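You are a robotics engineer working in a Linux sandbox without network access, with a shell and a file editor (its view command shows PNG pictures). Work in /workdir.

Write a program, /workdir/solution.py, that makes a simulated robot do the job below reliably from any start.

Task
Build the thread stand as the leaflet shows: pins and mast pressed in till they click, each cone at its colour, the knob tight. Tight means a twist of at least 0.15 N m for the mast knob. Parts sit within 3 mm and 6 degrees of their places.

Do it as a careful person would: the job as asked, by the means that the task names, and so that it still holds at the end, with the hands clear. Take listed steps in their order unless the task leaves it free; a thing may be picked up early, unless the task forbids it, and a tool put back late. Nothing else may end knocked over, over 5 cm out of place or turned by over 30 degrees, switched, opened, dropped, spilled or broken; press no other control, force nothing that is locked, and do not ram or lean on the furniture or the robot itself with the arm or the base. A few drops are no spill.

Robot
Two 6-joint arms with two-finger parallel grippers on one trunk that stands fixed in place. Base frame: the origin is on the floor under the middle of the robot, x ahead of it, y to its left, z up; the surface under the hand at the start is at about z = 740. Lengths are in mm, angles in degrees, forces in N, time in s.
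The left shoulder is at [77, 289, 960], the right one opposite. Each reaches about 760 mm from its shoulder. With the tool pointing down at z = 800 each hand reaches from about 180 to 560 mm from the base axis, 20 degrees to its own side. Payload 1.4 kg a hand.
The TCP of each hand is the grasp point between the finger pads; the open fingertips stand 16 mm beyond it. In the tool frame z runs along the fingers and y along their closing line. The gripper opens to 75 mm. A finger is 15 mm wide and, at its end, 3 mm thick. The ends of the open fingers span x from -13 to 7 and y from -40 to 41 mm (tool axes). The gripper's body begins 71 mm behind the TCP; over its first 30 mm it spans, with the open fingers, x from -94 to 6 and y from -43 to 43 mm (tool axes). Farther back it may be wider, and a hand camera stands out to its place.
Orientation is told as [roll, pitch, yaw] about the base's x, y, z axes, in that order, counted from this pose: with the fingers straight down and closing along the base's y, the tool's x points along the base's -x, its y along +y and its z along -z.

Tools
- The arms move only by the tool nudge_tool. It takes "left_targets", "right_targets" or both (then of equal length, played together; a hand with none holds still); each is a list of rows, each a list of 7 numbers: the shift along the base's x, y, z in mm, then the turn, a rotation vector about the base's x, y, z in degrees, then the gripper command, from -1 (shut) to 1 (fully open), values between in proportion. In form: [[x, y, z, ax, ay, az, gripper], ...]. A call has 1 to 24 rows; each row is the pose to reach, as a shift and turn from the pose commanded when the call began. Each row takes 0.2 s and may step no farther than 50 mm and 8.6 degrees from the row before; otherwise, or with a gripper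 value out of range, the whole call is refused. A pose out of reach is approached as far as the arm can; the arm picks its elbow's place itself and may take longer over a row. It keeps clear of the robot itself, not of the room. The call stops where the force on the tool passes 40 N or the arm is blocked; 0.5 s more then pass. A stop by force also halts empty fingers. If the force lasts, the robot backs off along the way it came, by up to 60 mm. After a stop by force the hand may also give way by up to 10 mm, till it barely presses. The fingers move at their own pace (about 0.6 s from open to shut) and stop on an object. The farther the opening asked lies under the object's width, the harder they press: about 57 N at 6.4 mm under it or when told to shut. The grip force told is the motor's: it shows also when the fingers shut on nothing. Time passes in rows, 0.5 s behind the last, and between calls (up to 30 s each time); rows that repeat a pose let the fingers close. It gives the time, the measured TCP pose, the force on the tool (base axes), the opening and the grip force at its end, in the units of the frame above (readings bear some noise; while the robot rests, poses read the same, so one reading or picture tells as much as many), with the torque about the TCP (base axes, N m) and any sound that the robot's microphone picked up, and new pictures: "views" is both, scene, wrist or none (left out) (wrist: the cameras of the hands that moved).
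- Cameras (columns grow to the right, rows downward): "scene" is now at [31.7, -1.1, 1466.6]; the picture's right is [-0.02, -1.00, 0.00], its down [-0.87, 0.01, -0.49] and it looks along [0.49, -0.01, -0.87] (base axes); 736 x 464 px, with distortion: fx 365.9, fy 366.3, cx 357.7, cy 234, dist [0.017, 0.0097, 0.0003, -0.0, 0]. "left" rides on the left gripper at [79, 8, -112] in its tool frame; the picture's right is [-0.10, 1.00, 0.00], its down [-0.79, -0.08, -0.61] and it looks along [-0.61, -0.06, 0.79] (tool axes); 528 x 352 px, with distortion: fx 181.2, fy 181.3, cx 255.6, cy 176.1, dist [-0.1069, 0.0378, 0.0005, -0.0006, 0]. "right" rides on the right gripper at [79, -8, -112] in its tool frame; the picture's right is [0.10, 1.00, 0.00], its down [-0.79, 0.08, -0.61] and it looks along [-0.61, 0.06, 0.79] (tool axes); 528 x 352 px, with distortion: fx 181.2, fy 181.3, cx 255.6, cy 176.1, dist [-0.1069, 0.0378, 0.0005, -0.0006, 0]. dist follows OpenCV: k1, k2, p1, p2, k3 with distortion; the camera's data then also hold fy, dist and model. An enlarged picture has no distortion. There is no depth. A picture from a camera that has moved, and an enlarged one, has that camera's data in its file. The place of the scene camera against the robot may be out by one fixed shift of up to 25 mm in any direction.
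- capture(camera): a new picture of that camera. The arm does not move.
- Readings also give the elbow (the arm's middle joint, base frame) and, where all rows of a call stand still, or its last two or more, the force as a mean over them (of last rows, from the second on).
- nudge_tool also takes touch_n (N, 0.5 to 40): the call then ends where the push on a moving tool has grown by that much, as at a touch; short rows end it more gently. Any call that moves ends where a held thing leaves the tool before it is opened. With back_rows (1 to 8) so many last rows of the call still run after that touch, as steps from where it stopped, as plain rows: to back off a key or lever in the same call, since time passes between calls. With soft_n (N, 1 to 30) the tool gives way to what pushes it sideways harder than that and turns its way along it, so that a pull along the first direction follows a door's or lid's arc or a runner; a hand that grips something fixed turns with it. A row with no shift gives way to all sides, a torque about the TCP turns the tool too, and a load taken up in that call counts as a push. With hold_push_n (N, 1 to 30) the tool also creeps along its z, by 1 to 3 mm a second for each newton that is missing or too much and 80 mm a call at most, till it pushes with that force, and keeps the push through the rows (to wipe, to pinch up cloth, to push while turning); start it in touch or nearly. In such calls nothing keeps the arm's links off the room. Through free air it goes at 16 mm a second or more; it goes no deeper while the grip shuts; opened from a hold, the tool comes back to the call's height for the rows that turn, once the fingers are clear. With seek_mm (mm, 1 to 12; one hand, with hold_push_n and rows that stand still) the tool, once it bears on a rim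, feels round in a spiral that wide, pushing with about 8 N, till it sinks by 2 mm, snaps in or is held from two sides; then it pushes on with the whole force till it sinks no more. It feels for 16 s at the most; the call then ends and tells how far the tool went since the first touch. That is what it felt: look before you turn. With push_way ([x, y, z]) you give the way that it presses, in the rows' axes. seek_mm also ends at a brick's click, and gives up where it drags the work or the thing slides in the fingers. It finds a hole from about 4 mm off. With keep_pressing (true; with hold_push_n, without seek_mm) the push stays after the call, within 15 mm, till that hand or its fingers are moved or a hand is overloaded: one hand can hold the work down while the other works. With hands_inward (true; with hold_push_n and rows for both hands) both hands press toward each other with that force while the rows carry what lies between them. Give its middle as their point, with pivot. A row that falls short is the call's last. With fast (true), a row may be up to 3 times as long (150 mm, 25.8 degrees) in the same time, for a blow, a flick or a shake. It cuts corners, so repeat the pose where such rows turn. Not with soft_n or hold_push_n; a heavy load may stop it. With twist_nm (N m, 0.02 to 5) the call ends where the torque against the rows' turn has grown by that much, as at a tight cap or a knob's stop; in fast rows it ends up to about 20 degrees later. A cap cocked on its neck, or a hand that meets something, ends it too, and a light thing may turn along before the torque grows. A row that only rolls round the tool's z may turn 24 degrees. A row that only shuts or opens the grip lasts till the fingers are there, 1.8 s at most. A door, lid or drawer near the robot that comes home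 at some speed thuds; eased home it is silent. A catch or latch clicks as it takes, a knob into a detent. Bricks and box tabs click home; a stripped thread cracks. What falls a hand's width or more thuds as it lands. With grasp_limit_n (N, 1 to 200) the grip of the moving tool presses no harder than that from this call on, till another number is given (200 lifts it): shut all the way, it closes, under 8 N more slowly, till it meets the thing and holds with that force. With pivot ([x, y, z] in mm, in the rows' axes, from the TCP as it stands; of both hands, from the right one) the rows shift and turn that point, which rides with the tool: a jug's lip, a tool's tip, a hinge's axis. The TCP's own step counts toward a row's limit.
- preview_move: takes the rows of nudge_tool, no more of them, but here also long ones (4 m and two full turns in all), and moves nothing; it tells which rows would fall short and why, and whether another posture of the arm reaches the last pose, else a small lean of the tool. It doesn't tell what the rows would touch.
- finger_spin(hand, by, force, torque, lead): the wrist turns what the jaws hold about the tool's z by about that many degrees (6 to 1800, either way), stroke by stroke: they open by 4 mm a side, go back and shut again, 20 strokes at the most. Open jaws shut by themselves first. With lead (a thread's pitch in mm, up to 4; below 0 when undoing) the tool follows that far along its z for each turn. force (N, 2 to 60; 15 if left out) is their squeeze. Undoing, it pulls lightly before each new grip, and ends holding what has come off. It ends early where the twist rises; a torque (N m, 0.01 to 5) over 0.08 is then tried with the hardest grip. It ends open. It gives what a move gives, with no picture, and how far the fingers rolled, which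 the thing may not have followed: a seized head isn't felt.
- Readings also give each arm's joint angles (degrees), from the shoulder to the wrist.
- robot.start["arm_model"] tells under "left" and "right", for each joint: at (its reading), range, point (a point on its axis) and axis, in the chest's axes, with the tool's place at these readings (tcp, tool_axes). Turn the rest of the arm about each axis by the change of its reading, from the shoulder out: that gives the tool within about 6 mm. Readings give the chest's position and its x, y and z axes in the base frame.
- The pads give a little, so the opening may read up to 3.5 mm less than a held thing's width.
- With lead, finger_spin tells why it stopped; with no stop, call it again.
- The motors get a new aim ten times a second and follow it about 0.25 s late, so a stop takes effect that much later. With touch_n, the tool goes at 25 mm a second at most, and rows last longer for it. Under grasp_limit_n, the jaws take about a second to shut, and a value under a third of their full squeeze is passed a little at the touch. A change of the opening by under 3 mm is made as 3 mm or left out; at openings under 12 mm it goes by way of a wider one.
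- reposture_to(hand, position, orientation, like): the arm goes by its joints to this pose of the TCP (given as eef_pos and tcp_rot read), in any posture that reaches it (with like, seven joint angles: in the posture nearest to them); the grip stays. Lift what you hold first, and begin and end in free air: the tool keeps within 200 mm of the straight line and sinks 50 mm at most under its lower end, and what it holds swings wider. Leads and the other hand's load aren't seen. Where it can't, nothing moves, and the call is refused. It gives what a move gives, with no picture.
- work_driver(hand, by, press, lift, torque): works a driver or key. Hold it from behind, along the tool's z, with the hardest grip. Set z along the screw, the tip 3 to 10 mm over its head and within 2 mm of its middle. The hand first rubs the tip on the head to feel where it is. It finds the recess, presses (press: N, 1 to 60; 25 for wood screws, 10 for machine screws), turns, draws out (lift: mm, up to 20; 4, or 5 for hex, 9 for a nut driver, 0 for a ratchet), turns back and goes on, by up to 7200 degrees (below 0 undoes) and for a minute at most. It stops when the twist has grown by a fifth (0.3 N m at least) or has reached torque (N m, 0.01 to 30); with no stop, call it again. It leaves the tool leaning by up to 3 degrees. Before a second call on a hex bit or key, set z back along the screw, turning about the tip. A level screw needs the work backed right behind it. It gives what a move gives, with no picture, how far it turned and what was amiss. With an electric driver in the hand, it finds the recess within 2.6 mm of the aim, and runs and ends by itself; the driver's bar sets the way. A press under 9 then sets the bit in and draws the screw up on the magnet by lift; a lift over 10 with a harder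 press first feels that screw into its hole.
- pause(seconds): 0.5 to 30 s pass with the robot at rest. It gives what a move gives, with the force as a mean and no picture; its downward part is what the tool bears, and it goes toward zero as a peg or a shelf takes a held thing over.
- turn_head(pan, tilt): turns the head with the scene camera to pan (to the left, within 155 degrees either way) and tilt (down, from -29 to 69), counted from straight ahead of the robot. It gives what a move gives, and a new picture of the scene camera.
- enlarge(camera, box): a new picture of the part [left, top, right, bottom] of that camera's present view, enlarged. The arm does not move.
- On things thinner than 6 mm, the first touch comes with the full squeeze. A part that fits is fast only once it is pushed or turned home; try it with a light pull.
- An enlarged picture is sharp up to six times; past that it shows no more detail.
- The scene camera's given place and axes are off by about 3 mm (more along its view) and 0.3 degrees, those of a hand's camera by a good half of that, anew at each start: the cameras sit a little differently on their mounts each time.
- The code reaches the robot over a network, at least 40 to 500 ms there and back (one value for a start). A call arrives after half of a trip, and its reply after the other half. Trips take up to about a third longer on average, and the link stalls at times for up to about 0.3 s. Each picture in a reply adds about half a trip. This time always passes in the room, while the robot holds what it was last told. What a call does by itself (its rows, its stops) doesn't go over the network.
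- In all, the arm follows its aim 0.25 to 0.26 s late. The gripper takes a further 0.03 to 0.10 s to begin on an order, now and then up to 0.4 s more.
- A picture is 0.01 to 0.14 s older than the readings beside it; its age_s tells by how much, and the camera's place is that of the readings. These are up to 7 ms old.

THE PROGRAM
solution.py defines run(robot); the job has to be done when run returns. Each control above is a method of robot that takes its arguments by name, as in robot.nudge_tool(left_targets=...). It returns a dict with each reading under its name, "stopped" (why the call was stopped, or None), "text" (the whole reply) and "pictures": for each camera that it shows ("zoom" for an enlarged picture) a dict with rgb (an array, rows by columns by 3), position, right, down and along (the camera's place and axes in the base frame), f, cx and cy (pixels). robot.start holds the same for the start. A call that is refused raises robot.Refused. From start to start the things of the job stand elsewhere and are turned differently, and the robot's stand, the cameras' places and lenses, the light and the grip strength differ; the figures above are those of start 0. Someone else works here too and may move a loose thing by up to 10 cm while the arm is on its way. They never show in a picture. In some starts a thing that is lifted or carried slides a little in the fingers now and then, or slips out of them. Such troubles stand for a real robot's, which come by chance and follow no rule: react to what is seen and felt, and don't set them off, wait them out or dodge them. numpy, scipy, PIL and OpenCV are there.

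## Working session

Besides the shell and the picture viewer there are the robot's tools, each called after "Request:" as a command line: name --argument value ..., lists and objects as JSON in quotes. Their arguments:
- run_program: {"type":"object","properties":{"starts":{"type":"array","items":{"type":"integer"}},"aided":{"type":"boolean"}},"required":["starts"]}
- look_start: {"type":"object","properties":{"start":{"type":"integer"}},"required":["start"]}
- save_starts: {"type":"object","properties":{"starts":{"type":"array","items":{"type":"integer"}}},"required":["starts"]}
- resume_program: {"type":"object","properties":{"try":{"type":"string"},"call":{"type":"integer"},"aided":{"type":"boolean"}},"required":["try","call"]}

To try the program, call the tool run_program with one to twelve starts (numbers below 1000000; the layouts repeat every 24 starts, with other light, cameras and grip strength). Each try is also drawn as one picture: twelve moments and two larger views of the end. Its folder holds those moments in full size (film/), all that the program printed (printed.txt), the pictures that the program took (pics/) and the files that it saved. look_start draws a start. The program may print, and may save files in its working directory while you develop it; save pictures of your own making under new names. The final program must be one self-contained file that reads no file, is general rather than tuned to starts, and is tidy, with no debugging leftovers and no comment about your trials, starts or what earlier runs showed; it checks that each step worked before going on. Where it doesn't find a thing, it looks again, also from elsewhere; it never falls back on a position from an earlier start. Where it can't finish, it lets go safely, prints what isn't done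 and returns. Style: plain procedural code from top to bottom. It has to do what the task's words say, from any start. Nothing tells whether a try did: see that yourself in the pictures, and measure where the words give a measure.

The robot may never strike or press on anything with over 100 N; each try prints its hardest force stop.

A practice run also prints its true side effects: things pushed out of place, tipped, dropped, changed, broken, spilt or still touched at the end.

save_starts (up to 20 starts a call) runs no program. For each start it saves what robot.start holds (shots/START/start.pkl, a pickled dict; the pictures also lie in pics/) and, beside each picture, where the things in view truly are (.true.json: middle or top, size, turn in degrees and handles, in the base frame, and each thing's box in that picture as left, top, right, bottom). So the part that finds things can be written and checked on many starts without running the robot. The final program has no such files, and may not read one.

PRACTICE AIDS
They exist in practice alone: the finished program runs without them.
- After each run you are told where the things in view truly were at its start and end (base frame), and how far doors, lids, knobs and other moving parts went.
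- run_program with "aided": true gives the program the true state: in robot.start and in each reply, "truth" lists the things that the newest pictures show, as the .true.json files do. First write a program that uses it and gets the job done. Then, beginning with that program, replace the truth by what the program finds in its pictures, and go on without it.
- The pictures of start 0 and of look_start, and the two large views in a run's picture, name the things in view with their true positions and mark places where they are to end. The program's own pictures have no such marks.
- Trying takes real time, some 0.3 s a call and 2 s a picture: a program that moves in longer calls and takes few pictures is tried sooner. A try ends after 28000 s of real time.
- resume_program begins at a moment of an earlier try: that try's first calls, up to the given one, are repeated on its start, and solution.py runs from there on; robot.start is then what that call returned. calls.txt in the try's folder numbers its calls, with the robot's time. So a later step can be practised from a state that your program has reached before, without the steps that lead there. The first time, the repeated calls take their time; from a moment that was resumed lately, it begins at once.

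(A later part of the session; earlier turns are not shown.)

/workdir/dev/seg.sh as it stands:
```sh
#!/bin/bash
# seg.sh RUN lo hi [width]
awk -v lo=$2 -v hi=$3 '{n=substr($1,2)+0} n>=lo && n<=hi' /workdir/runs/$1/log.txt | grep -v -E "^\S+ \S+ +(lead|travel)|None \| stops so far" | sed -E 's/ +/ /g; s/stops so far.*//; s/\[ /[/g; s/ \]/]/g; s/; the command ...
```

```bash
cd /workdir/dev; ./seg.sh 020_start19 118 192 200; echo; ./seg.sh 020_start37 628 684 200
```

```text
[121 188s] settle 4 [-0.6 0.8 0.] -0.18 [-0.4 0.2 -0.1]
[122 189s] shut miss [0.6 -0.6 0.3 0.4 -0.4 0.1] F [4.2, 0.2, 0.2] w 6.9 g 50.6
[126 195s] locate [0. 0.2 0.1 -0. -0. -0.] 1.0 237 
[127 195s] held pin [-3. 0.9 0.4 -0.1 -2.5 0.1] 0.9 w 6.9
[129 197s] locate [0.3 0.3 -0.2 -0. 0.1 0.] 1.0 246 
[130 197s] held pin [-0.7 -0.4 0.4 0.2 -0.8 -0.1] 0.96 w 6.9
[133 202s] settle 3 [-0.1 -0.4 0.] -0.19 [-0.1 0.6 -0.2]
[134 202s] stopped in row 4: TOUCH| 
[134 203s] say dip [2.1 0.9 2.] [-1.0, -1.1, 2.1]
[135 203s] stopped in row 3: TOUCH| 
[135 205s] entered miss [0.7 0.2 9.9 -0.2 -0.2 0.] F [-0.7, 0.8, 3.0] w 6.9 g 50.2
[136 205s] None | the tool went since the first touch: [-0.1, 0.2, -0.1]
[136 222s] sought miss [0.5 -2.2 7.9 0.6 -2.4 -0.2] F [-1.5, 0.3, 12.5] w 6.9 g 51.0
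[139 225s] locate [0.4 -0.2 0.4 -0. 0. -0.] 1.0 246 
[140 225s] held pin [1.5 0. 0.6 -0.1 1. 0.] 0.94 w 6.9
[143 229s] settle 3 [-0.9 -0.4 0.] -0.45 [-0.1 0. -0.1]
[144 231s] say dip [1.7 1.6 3.5] [-3.2, -0.8, 4.2]
[145 232s] entered miss [2.9 1.2 7.9 -0. 0.5 0.1] F [-3.2, -1.1, 7.4] w 6.9 g 50.7
[146 233s] press 2 miss [1.6 1.1 7.5 0.2 -0.5 0.3] F [-1.1, -0.2, 12.5] w 6.9 g 51.3
[147 235s] press 8 miss [0.7 1.2 6.3 0.1 -0.7 0.4] F [-1.6, -1.0, 16.4] w 6.9 g 51.1
[148 236s] press 14 miss [0. 0.8 5.4 0.1 -0.8 0.3] F [-2.5, -1.7, 21.0] w 6.9 g 51.0
[149 237s] press 20 miss [-2.4 -0.1 3.2 0.2 -0.6 0.3] F [-2.7, -0.7, 23.4] w 6.9 g 50.9
[150 238s] press 26 miss [-4.7 -0.5 -0.3 -0. 0.1 0.4] F [-2.1, -1.3, 25.4] w 6.9 g 51.0
[151 240s] press 32 miss [-6.2 -1.1 -3.9 -0.2 0.6 0.3] F [-2.8, -1.7, 28.0] w 6.9 g 51.0
[152 241s] press 38 miss [-6.6 -1. -4.7 -0.3 0.8 0.4] F [-1.4, 0.3, 34.5] w 6.9 g 51.2
[153 242s] press 44 miss [-7. -1.7 -6.2 -0.4 1.1 0.3] F [-5.1, -1.6, 38.7] w 6.9 g 51.0
[154 242s] stopped in row 3: the force on the tool passed its limit at 42 N (the readings are from after the stop)| 
[154 243s] press 50 miss [0.6 0.8 5.9 0.2 -0.9 0.3] F [-2.2, -1.0, 15.2] w 6.9 g 51.2
[155 244s] press eased miss [0.5 0.5 3.7 0. -0.5 0.3] F [-6.2, -2.0, 26.2] w 6.9 g 50.8
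[158 247s] locate [-0.1 -0.9 -0.4 -0.1 0. -0.1] 0.98 241 
[159 247s] held pin [-0.2 -0.3 0.8 0.1 -0.3 -0.] 0.94 w 6.9
[161 250s] settle 2 [-0.2 -0.6 0.] 0.87 [-0.1 -0.2 -0.1]
[162 250s] stopped in row 4: TOUCH| 
[162 252s] say dip [1.5 0.7 4.3] [-1.5, -1.3, 2.2]
[163 252s] stopped in row 3: TOUCH| 
[163 254s] entered miss [0.7 -0.1 7.8 -0.2 1. 0.] F [-2.5, 0.1, 3.5] w 6.9 g 50.8
[164 255s] press 2 miss [-0.9 -0.2 5.5 0.1 0. 0.1] F [-3.7, -1.7, 15.6] w 6.9 g 50.8
[165 256s] press 8 miss [-1.8 -0.6 4.5 0. 0. 0.1] F [-3.0, -1.8, 20.4] w 6.9 g 51.1
[166 257s] press 14 miss [-1.7 -1.4 3.4 0. 0.3 0.] F [-4.7, -2.6, 23.8] w 6.9 g 51.5
[167 259s] press 20 miss [-4.2 -2.5 1.1 -0.1 0.7 -0.1] F [-4.0, -1.8, 26.7] w 6.9 g 50.8
[168 260s] press 26 miss [-6.7 -2.8 -3.5 -0.2 1.2 -0.] F [-2.3, -1.0, 27.0] w 6.9 g 50.9
[169 261s] press 32 miss [-7.8 -3.1 -5.3 -0.3 1.6 -0.] F [-2.3, -1.3, 31.9] w 6.9 g 51.1
[170 262s] press 38 miss [-8.7 -2.8 -6.6 -0.3 1.8 0.1] F [-2.0, -0.6, 38.9] w 6.9 g 50.9
[171 262s] stopped in row 2: the force on the tool passed its limit at 44 N (the readings are from after the stop)| 
[171 263s] press 44 miss [-1.7 -0.3 4.9 0.2 -0.2 0.1] F [-3.4, -0.9, 13.5] w 6.9 g 51.0
[172 265s] press eased miss [-0.8 -1. 3.3 0.1 0.4 0.1] F [-6.7, -2.3, 25.1] w 6.9 g 51.1
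[175 268s] locate [0.1 -0. -0. 0.1 0. -0.] 0.99 243 
[176 268s] held pin [0.5 0. 0.4 -0. 0.3 0.] 0.9 w 6.9
[178 271s] settle 2 [0.7 0. 0.] 0.44 [-0.1 -0.2 -0.]
[179 272s] say dip [1.3 0.9 2.2] [-0.3, 0.2, 0.2]
[180 274s] entered miss [1.2 -0.8 6.3 -0. 0.6 -0.2] F [-0.8, -1.0, 5.9] w 6.9 g 50.3
[181 275s] press 2 miss [-0. 0.2 5.8 0. 0.2 -0.] F [-0.3, 0.4, 11.3] w 6.9 g 51.5
[182 276s] press 8 miss [-0.9 0. 4.6 0.1 -0. -0.] F [-1.2, -1.0, 16.1] w 6.9 g 50.9
[183 277s] press 14 miss [-2. 0.4 3.4 0. -0.1 0.] F [-2.5, -0.5, 22.0] w 6.9 g 50.6
[184 279s] press 20 miss [-4.1 -0.4 0.8 -0.2 0.4 0.] F [-1.6, -1.1, 24.8] w 6.9 g 51.3
[185 280s] press 26 miss [-6.3 -1.1 -2.9 -0.4 1. 0.] F [-2.8, -1.8, 27.0] w 6.9 g 51.2
[186 281s] press 32 miss [-7.4 -3.6 -5.5 -0.4 1.3 -0.1] F [-1.0, -1.3, 30.0] w 6.9 g 51.1
[187 282s] press 38 miss [-7.8 -4. -6.5 -0.4 1.6 -0.2] F [-1.6, -0.5, 35.1] w 6.9 g 51.2
[188 284s] press 44 miss [-9. -2.5 -7.8 -0.5 1.8 0.] F [-2.9, -1.2, 38.2] w 6.9 g 51.6
[189 284s] stopped in row 2: the force on the tool passed its limit at 44 N (the readings are from after the stop)| 
[189 284s] press 50 miss [-1.2 -0.6 4.4 0.2 -0.4 -0.1] F [-3.4, -1.3, 14.1] w 6.9 g 51.1
[190 286s] press eased miss [-0.9 0.1 2.5 -0.1 0.2 -0.1] F [-6.9, -2.9, 25.2] w 6.9 g 50.5
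[191 287s] say TROUBLE the pin does not go into its place

[628 902s] settle 0 [0.5 0.6 0.] -0.42 [-0.6 0.1 -1.]
[629 903s] shut miss [-0.3 -0.8 0.2 0.7 -0.2 1.] F [-1.2, -0.8, 3.9] w 9.1 g 59.9
[632 905s] None | hand out of reach, approached as far as the arm can: row 5 (row 5: joint 4, 6 at its end (1 is at the shoulder); short by 27.0 mm and 6.0 degrees) | 
[634 909s] locate [0.5 0.4 -0.2 -0.2 -0.2 -0.] 0.94 194 
[635 909s] held mast [0.4 0.6 -1.5 -0.5 0. 0.] 0.9 w 9.1
[638 920s] locate [-0.2 -0.7 -0.1 -0.4 -0.1 -0.1] 0.98 165 
[639 920s] held mast [3.9 -0.2 -3.1 -0.1 2.1 0.] 0.95 w 9.1
[647 930s] settle 8 [-0.4 -0.1 0.] -0.65 [-0. 0.4 0.1]
[648 930s] stopped in row 4: TOUCH| 
[648 931s] say dip [-0.9 -0.9 0.5] [-1.5, -1.0, 1.7]
[649 931s] None | the tool went since the first touch: [-0.1, 0.1, -0.2] | 
[649 948s] sought miss [0.4 0. 9.3 1.7 -0.8 0.7] F [-3.4, -2.7, 7.2] w 9.1 g 59.9
[652 951s] locate [-0.4 0.2 0.1 0. 0.1 0.1] 0.94 156 
[653 951s] held mast [2.5 0. -2.1 0.1 1.2 0.] 1.0 w 9.1
[657 956s] settle 4 [-0.3 -0.7 0.] -1.7 [0.3 0. 0.]
[658 956s] stopped in row 4: TOUCH| 
[658 958s] say dip [-0.5 -0.6 0.1] [-1.4, -0.8, 1.8]
[659 958s] None | the tool went since the first touch: [0.0, 0.4, -0.2] | 
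[659 975s] sought miss [3.6 -0.8 10.1 1.2 0.4 0.4] F [-3.4, -2.1, 6.7] w 9.1 g 59.9
[662 977s] locate [-0.9 0.3 -0.2 -0.1 0.1 0.1] 0.93 149 
[663 977s] held mast [2.6 -0.1 -2.3 -0. 1.4 0.] 0.94 w 9.1
[667 982s] settle 4 [-0.1 -0.7 0.] 0.17 [0.3 0.3 0.1]
[668 982s] stopped in row 4: TOUCH| 
[668 984s] say dip [2.1 1.3 0.7] [-1.0, -1.2, 1.6]
[669 984s] None | the tool went since the first touch: [-0.2, 0.4, -0.2] | 
[669 1001s] sought miss [-0.9 -1.2 9.5 1.4 -0.6 0.7] F [-3.6, -2.1, 6.7] w 9.1 g 59.5
[672 1004s] locate [0.9 -0.5 0.4 0. -0.2 -0.1] 0.96 155 
[673 1004s] held mast [1.1 0.4 -1.1 -0.1 0.6 0.] 1.0 w 9.1
[678 1010s] settle 5 [0. 0.5 0.] 0.34 [0.8 0.4 0.2]
[679 1010s] stopped in row 4: TOUCH| 
[679 1012s] say dip [-0.4 0.4 -0.1] [-1.3, -0.6, 1.4]
[680 1012s] None | the tool went since the first touch: [-0.1, 0.0, -0.2] | 
[680 1029s] sought miss [1.7 -0.8 9.5 1.5 -0.8 0.6] F [-4.1, -2.1, 7.2] w 9.1 g 60.1
[681 1030s] say TROUBLE the mast does not go into its place
[684 1037s] locate [0.6 0.3 0. -0.1 -0.3 -0.1] 0.9 177 
```

```bash
cd /workdir/dev; ./seg.sh 020_start37 765 792 170; echo; ./seg.sh 020_start7 684 735 170; echo;  ./seg.sh 020_start4 596 670 170
```

```text
[765 1208s] locate [1.7 -1.4 0.9 0.5 -0.1 -0.3] 0.99 128 
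[766 1208s] take bar [-0.4 -0.3 0.6 -0.6 0.3 -0.2] 0.92 0
[767 1209s] settle 1 [-0.3 -0.4 0.] -1.11 [-0.7 -0.6 0.7]
[769 1212s] settle 1 [-0.2 0.1 0.] -0.42 [0.3 0.5 0.3]
[770 1214s] shut miss [0.2 -0.3 0.4 -0.3 -0.4 -0.1] F [0.1, -0.1, 0.1] w 17.3 g 27.8
[774 1219s] locate [-0.8 -0.1 0.1 0.1 -0. 0.2] 0.97 103 
[775 1219s] held bar [0.3 -0.4 -2.1 -0.1 0.4 -0.1] 0.95 w 17.3
[777 1220s] locate [-0.4 -0.1 0.5 0.1 -0. 0.1] 0.99 137 
[778 1220s] held bar [-0.7 0.1 0.9 0.2 -0.1 -0.2] 0.95 w 17.3
[780 1223s] settle 2 [0.1 0.8 0.] 0.99 [0.1 -0.7 -0.2]
[781 1223s] stopped in row 4: TOUCH| 
[781 1224s] say dip [0. 0.6 2.7] [0.4, 0.7, -2.0]
[782 1224s] stopped in row 4: TOUCH| 
[783 1227s] lowered miss [0.6 0.2 -1.1 0.4 1.1 0.4] F [-1.0, 1.3, 2.4] w 17.3 g 26.9
[790 1236s] say inspect bar 1.0 0.97 [-0.3 1.4 0. 0. 0. 0.4]
[790 1236s] say DONE bar [-0.3 1.4 0.]
[792 1236s] say inspect knob 0.94 0.64 [3.8 1.1 0. -0. 0. -0.]
[792 1236s] ==== PLAN knob 9.46 from [-120. -228. -18.] up to [0. 0. 162.] last grip [-1.7 6.3 20.7] tilt 23 margin 48 J [61. 58. 66. 33. 85. -14.] > tilt 23 margin 62 J 

[684 979s] take bar [0.1 0.4 0.5 0.2 0. 0.1] 0.9 0
[685 980s] settle 1 [0.8 0.1 0.] -1.31 [0.1 -0.8 0.5]
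[686 980s] stopped in row 6: TOUCH| 
[687 984s] settle 1 [-0.4 0.6 0.] 0.12 [0.1 -0.1 0.1]
[688 985s] shut miss [-0.8 -0.5 1.6 -0.3 -0. 0.3] F [1.8, 0.9, 0.2] w 18.6 g 28.6
[692 991s] locate [-0.4 0.9 -0. -0. 0.1 -0.] 1.0 179 
[693 991s] held bar [-2.1 -0.8 -0.3 -0.3 -0. 0.6] 1.0 w 18.6
[695 993s] locate [-0.5 0.7 -0.4 -0.1 0.1 0.] 1.0 182 
[696 993s] held bar [-0.2 -0.5 0.4 -0.2 -0.1 0.1] 0.99 w 18.6
[697 994s] settle 1 [-0.5 0.1 0.] -1.4 [0.1 -0.7 -0.]
[698 996s] say dip [-0.2 0.1 4.9] [-2.4, -0.7, -0.6]
[699 997s] lowered miss [2.1 1.2 1.1 -0.2 1.3 0.2] F [3.4, 2.1, 0.6] w 18.6 g 29.2
[706 1006s] say inspect bar 1.07 0.99 [-0.4 -0.2 -0. -0.1 -0. 1.3]
[706 1006s] say DONE bar [-0.4 -0.2 -0.]
[708 1006s] say inspect knob 0.93 0.62 [0.5 0.2 -0. 0. -0. 0.]
[708 1006s] ==== PLAN knob 10.57 from [-135. -243. -18.] up to [0. 0. 162.] last grip [-7.6 -2. 21.5] tilt 45 margin 70 J [-2. 27. 138. -29. 78. -12.] > tilt 45 margin 42
[710 1011s] locate [-0.1 0.8 0. 0.3 -0.2 -0.1] 0.82 143 
[711 1011s] take knob [0.8 0.3 0.1 0.3 -0.2 0.] 0.64 0
[714 1015s] settle 3 [1.7 0.3 0.] 1.09 [0. -0.4 0.3]
[716 1018s] settle 1 [-0.3 -0. 0.] -0.41 [0. -0. 0.2]
[717 1020s] shut miss [-0.5 0.1 0.1 -0.1 0.1 -0.2] F [1.4, 0.4, -0.2] w 24.2 g 16.4
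[721 1026s] locate [-0.4 -0.2 0.1 -0.1 0. 0.1] 0.98 64 
[722 1026s] held knob [0.5 -0.3 -1.5 -0. 0.3 0.] 0.72 w 24.2
[724 1028s] locate [-0.3 0.1 0.1 -0.1 0. 0.1] 1.0 71 
[725 1028s] held knob [-0.2 0.4 0.2 -0. -0. 0.] 0.73 w 24.2
[728 1031s] settle 3 [-0.6 -0.2 0.] -1.01 [0.1 -0.2 0.1]
[729 1031s] stopped in row 4: TOUCH| 
[729 1033s] say dip [-0.7 -0.5 2.2] [-1.7, -2.4, 2.2]
[730 1034s] lowered miss [0.5 1.1 1.1 -0.2 0.5 -0.] F [-2.9, -1.8, 0.3] w 24.2 g 16.6

[596 823s] locate [1.2 0.3 0.7 -0.3 -0.2 -0.] 0.92 132 
[597 823s] take bar [0. 0.3 0.2 0.1 -0.1 0.1] 0.99 0
[598 824s] settle 1 [-0.6 1.2 0.] 0.61 [0.6 -0.7 -0.1]
[600 827s] settle 1 [-0.7 -0.9 0.] 1.04 [0.5 -0.5 -0.1]
[601 829s] shut miss [-0.2 1.5 -1.5 -0.2 0.1 0.4] F [0.8, 0.0, -0.5] w 17.4 g 26.8
[605 834s] locate [-0.2 -0.1 0.2 -0.2 0. -0.1] 0.99 141 
[606 834s] held bar [-1.6 0.6 0.2 0.3 -0.2 0.2] 0.78 w 17.4
[608 836s] locate [-0.4 0.3 0.1 -0. 0.1 0.] 1.0 146 
[609 836s] held bar [-0.3 -0.5 0.6 0.1 -0.1 0.2] 0.85 w 17.4
[615 843s] settle 6 [-1.2 0.2 0.] -0.78 [-0.2 -0.2 0.]
[616 845s] say dip [-2.8 -1.8 -0.8] [0.9, -0.7, 2.1]
[619 847s] locate [-0. -0.2 -0.3 -0.1 0. -0.] 1.0 143 
[620 847s] held bar [-0.5 0.3 0.7 -0.2 0.1 -0.1] 0.85 w 17.4
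[625 853s] settle 5 [1. -0.2 0.] 1.8 [-0.3 -0.5 -0.2]
[626 855s] say dip [0.6 0. 4.3] [-4.5, -0.8, -1.1]
[627 855s] stopped in row 3: TOUCH| 
[628 856s] stopped in row 4: TOUCH| 
[629 858s] lowered miss [-0.1 0.5 -1.3 0.4 1.2 0.2] F [-3.3, -0.9, -1.0] w 17.4 g 27.5
[636 867s] say inspect bar 1.08 1.0 [-0.4 -0.3 0. -0. -0. 0.2]
[636 867s] say DONE bar [-0.4 -0.3 0.]
[638 867s] say inspect knob 0.95 0.66 [0.2 -0. -0. 0. 0.1 -0.]
[638 867s] ==== PLAN knob 9.55 from [-58. -217. -18.] up to [0. 0. 162.] last grip [-8.7 0. 18.7] tilt 37 margin 115 J [8. 30. 126. -14. 95. 3.] > tilt 38 margin 39 J [25
[640 872s] locate [0.1 0.3 0.7 0.2 -0. -0.] 0.97 116 
[641 872s] take knob [1.2 0.6 -0.2 0.1 -0.3 -0.] 0.62 0
[642 873s] settle 1 [0.7 0.6 0.] -1.14 [-0.5 -1. -0.3]
[644 876s] settle 1 [0.3 0.3 0.] 0.77 [-0. 0.1 0.2]
[645 878s] shut miss [1.2 -0.2 0.2 0.1 -0.6 -0.2] F [2.5, 0.1, 0.0] w 24.2 g 16.5
[649 884s] locate [0.1 -0.1 0.2 -0.2 0. -0.] 1.0 108 
[650 884s] held knob [-0. 0.3 -0.9 0. -0.3 -0.] 0.66 w 24.2
[652 886s] locate [-0. 0.2 0.3 -0.1 0.1 0.] 0.99 112 
[653 886s] held knob [0. 0.1 -0.1 0. 0.1 -0.] 0.64 w 24.2
[658 892s] settle 5 [0.6 0.6 0.] 1.04 [0.3 -0.6 -0.]
[659 892s] stopped in row 4: TOUCH| 
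[659 893s] say dip [0.4 -0.3 -1.6] [-0.2, -0.1, 1.0]
[662 896s] locate [-0.1 -0.2 -0. -0.1 0. 0.] 1.0 115 
[663 896s] held knob [-0.3 0.2 0.2 0.1 -0.2 -0.1] 0.64 w 24.2
[665 898s] settle 2 [-0.7 -0.2 0.] -1.62 [0.1 0.1 0.2]
[666 898s] stopped in row 4: TOUCH| 
[666 900s] say dip [0.5 -0.7 -1.] [3.4, 0.0, 5.0]
[669 902s] locate [-0.2 0.2 0.1 -0.1 0.1 0.] 0.99 114 
[670 902s] held knob [-0.1 -0.2 -0.2 0. -0.4 -0.] 0.7 w 24.1
```

```bash
cd /workdir/dev; ./seg.sh 020_start4 292 306 170; echo; ./seg.sh 020_start8 320 331 170; echo; ./seg.sh 020_start8 426 492 170; ls ../runs/020_start8 | sed -n 1,400p | grep -E "^0(32|4[3-9])" | grep jpg
```

```text
[292 377s] say inspect holder 0.86 0.83 [0.4 0.4 -0.1 -0. 0.5 -2.6]
[292 377s] ==== PLAN holder 8.68 from [-231. -81. -18.] up to [1. 122. 5.] last grip [-1.5 5.5 18.8] tilt 30 margin 120 J [57. 45. 95. 14. 81. -12.] > tilt 30 margin 79 J
[295 386s] locate [1.2 0.7 -0.3 0.3 0.4 0.] 0.94 99 
[296 386s] take holder [-1.3 0. 0.6 -0. -0.1 0.] 0.52 0
[297 388s] settle 1 [0.5 -0.1 0.] -0.76 [-0.5 -0.6 -0.3]
[298 390s] settle 0 [0.4 0.3 0.] -0.15 [-0.6 -0.6 -0.3]
[299 393s] shut miss [-1.1 -2.5 0.1 -0.1 0.8 0.3] F [0.0, 0.2, 4.3] w 0.0 g 0.1
[299 393s] say TROUBLE the holder is not between the fingers
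[305 404s] say inspect holder -0.29 0.08 [-0.1 1.5 -0. -0. 0. -0.]
[305 404s] found holder 1.08 [-216. -23. -18.] [-0. -0. 1.]
[305 404s] ==== PLAN holder 9.09 from [-216. -23. -18.] up to [1. 122. 5.] last grip [-4.8 1.3 19.5] tilt 23 margin 119 J [56. 43. 94. 26. 105. 42.] > tilt 23 margin 48 J

[320 462s] say inspect holder 0.8 0.95 [0.4 -1.1 0. 0.1 -0.1 -0.]
[320 462s] say DONE holder [0.4 -1.1 0.]
[320 462s] ==== PLAN holder 8.08 from [-176. -193. -18.] up to [0. 52. 5.] last grip [-5.5 1.5 18.8] tilt 30 margin 33 J [5. 15. 147. -10. 98. 21.] > tilt 30 margin 71 J 
[322 467s] locate [1.1 -0.1 0.8 0.3 -0.2 0.2] 0.84 162 
[323 467s] take holder [-0.4 0.1 0.7 -0. -0.1 0.] 0.51 0
[324 469s] settle 1 [0.4 1.1 0.] 0.45 [0.2 0.1 -0.5]
[325 471s] settle 0 [-1.1 0.2 0.] 1.17 [0.2 0.4 -0.5]
[326 474s] shut miss [3.3 -0.7 -0.9 -0.1 -0.9 0.4] F [0.6, 1.0, 1.3] w 0.0 g 0.2
[326 474s] say TROUBLE the holder is not between the fingers
[331 481s] say inspect holder -0.32 0.0 [0. 0. 0. 0. 0. 0.]
[331 481s] found holder 0.98 [-176. -259. -18.] [-0. 0. 1.]
[331 481s] ==== PLAN holder 8.16 from [-235. -32. -18.] up to [0. 52. 5.] last grip [-2.8 -4.9 18.8] tilt 30 margin 36 J [30. 15. 147. -9. 74. -23.] > tilt 30 margin 70 J

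[426 622s] say inspect holder -0.26 0.14 [1.3 1.4 -0. 0.3 0.5 -4.]
[426 622s] found holder 0.87 [-165. 213. -5.] [-0.8 -0.6 -0.1]
[426 622s] ==== PLAN holder 12.72 from [-165. 213. -5.] LYING to [-0. -52. 5.] last grip [-6. 0. 23.5] tilt 53 margin 153 J [57. 42. 116. -30. 103. 14.] > tilt 45 margin 
[429 632s] locate [0.2 -0.2 -0.1 -0.1 0.1 0.] 0.55 56 
[430 632s] take holder [-2. 1.2 2. -0.2 0.3 -0.3] 0.87 0
[431 634s] settle 1 [-0.5 1.6 0.] 1.46 [0.1 0.2 0.2]
[435 639s] settle 3 [0.3 -1. 0.] -0.67 [-0.6 1.1 0.3]
[436 642s] shut miss [-0.7 0.7 0.5 0.6 -1.3 -0.4] F [-0.3, -0.7, -0.1] w 22.5 g 16.4
[439 644s] stopped in row 7: the held thing the tool| heard: thud
[439 646s] say TROUBLE the hand was stopped on its way: stopped in row 7: the held thing left the tool
[445 657s] say inspect holder -0.25 0.03 [0.1 -0.8 -0. 0.1 0. -0.6]
[445 657s] found holder 0.84 [-132. 208. -5.] [-1. -0.2 -0.1]
[445 657s] ==== PLAN holder 13.02 from [-132. 208. -5.] LYING to [-0. -52. 5.] last grip [-6. 0. 23.5] tilt 53 margin 136 J [60. 48. 100. -10. 125. 37.] > tilt 45 margin 
[448 667s] locate [0.1 0.5 0.1 0. 0.2 0.1] 0.47 64 
[449 667s] take holder [-0.1 -0. 1.9 -0.1 0.7 -0.6] 0.89 0
[452 671s] settle 3 [-0.5 -0.3 0.] 0.11 [-0.4 0. -0.6]
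[453 674s] settle 0 [-0.6 0.5 0.] -0.42 [-0.1 -0.2 -0.5]
[454 676s] shut miss [0.8 -0.5 0.3 0.3 -0. 0.5] F [0.0, 0.4, 2.6] w 22.9 g 10.6
[459 686s] locate [0.1 1.4 0.4 -0.1 -0.1 -0.] 0.96 143 
[460 686s] held holder [-1. 1.2 0.5 0.4 1.6 0.4] 0.89 w 22.9
[462 688s] locate [-0.2 0.5 -0.1 -0.1 -0.1 0.] 0.98 160 
[463 688s] held holder [0.5 -0.7 -0.2 0.2 -0.2 0.2] 0.9 w 22.9
[464 690s] settle 1 [0.5 0.2 0.] 0.29 [0.2 -0.2 0.]
[465 691s] say dip [0.7 -0.2 6.7] [-0.1, -0.3, 1.3]
[466 691s] stopped in row 12: TOUCH| 
[467 694s] stopped in row 6: TOUCH| 
[467 696s] lowered miss [4.3 -2. 21.5 -3.9 -2.5 -0.6] F [0.8, 2.3, 3.0] w 22.9 g 10.0
[470 700s] locate [-0.3 0.2 -0.7 -0.1 0. 0.] 0.97 168 
[471 700s] held holder [-2.8 -0.2 -0.1 0.2 -0.3 0.2] 0.3 w 22.9
[476 706s] settle 5 [-0.6 -0.6 0.] -0.16 [-1.3 -0.2 0.2]
[477 708s] say dip [-1.1 1. 1.1] [-2.7, -0.9, 2.8]
[480 710s] locate [0.5 -0.2 0.4 -0.1 -0.1 -0.2] 0.97 158 
[481 710s] held holder [-1.8 0.6 -0.7 0.2 -4.3 0.1] 0.25 w 22.9
[482 712s] settle 1 [-1.3 -0.3 0.] -1.22 [0.1 0.1 0.1]
[483 714s] say dip [-0.5 0.9 0.6] [0.0, 0.8, 4.2]
[486 716s] locate [-0.2 -0.2 -0.6 -0. 0. 0.] 0.99 167 
[487 716s] held holder [-2.1 -0.3 -0.6 0.2 -0.4 0.2] 0.28 w 22.9
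[488 718s] settle 1 [0.9 1. 0.] -1.45 [0.1 0.1 0.]
[489 719s] say dip [0.3 1.1 1.] [-2.7, -1.7, 2.4]
[490 720s] say TROUBLE the holder does not go into its place
0320_inspect.jpg
0320_survey.jpg
0323_take.jpg
0430_take.jpg
0445_inspect.jpg
0445_survey.jpg
0449_take.jpg
0460_held.jpg
0463_held.jpg
0471_held.jpg
0481_held.jpg
0487_held.jpg
0494_held.jpg
0496_nolocate.jpg
0497_held.jpg
```

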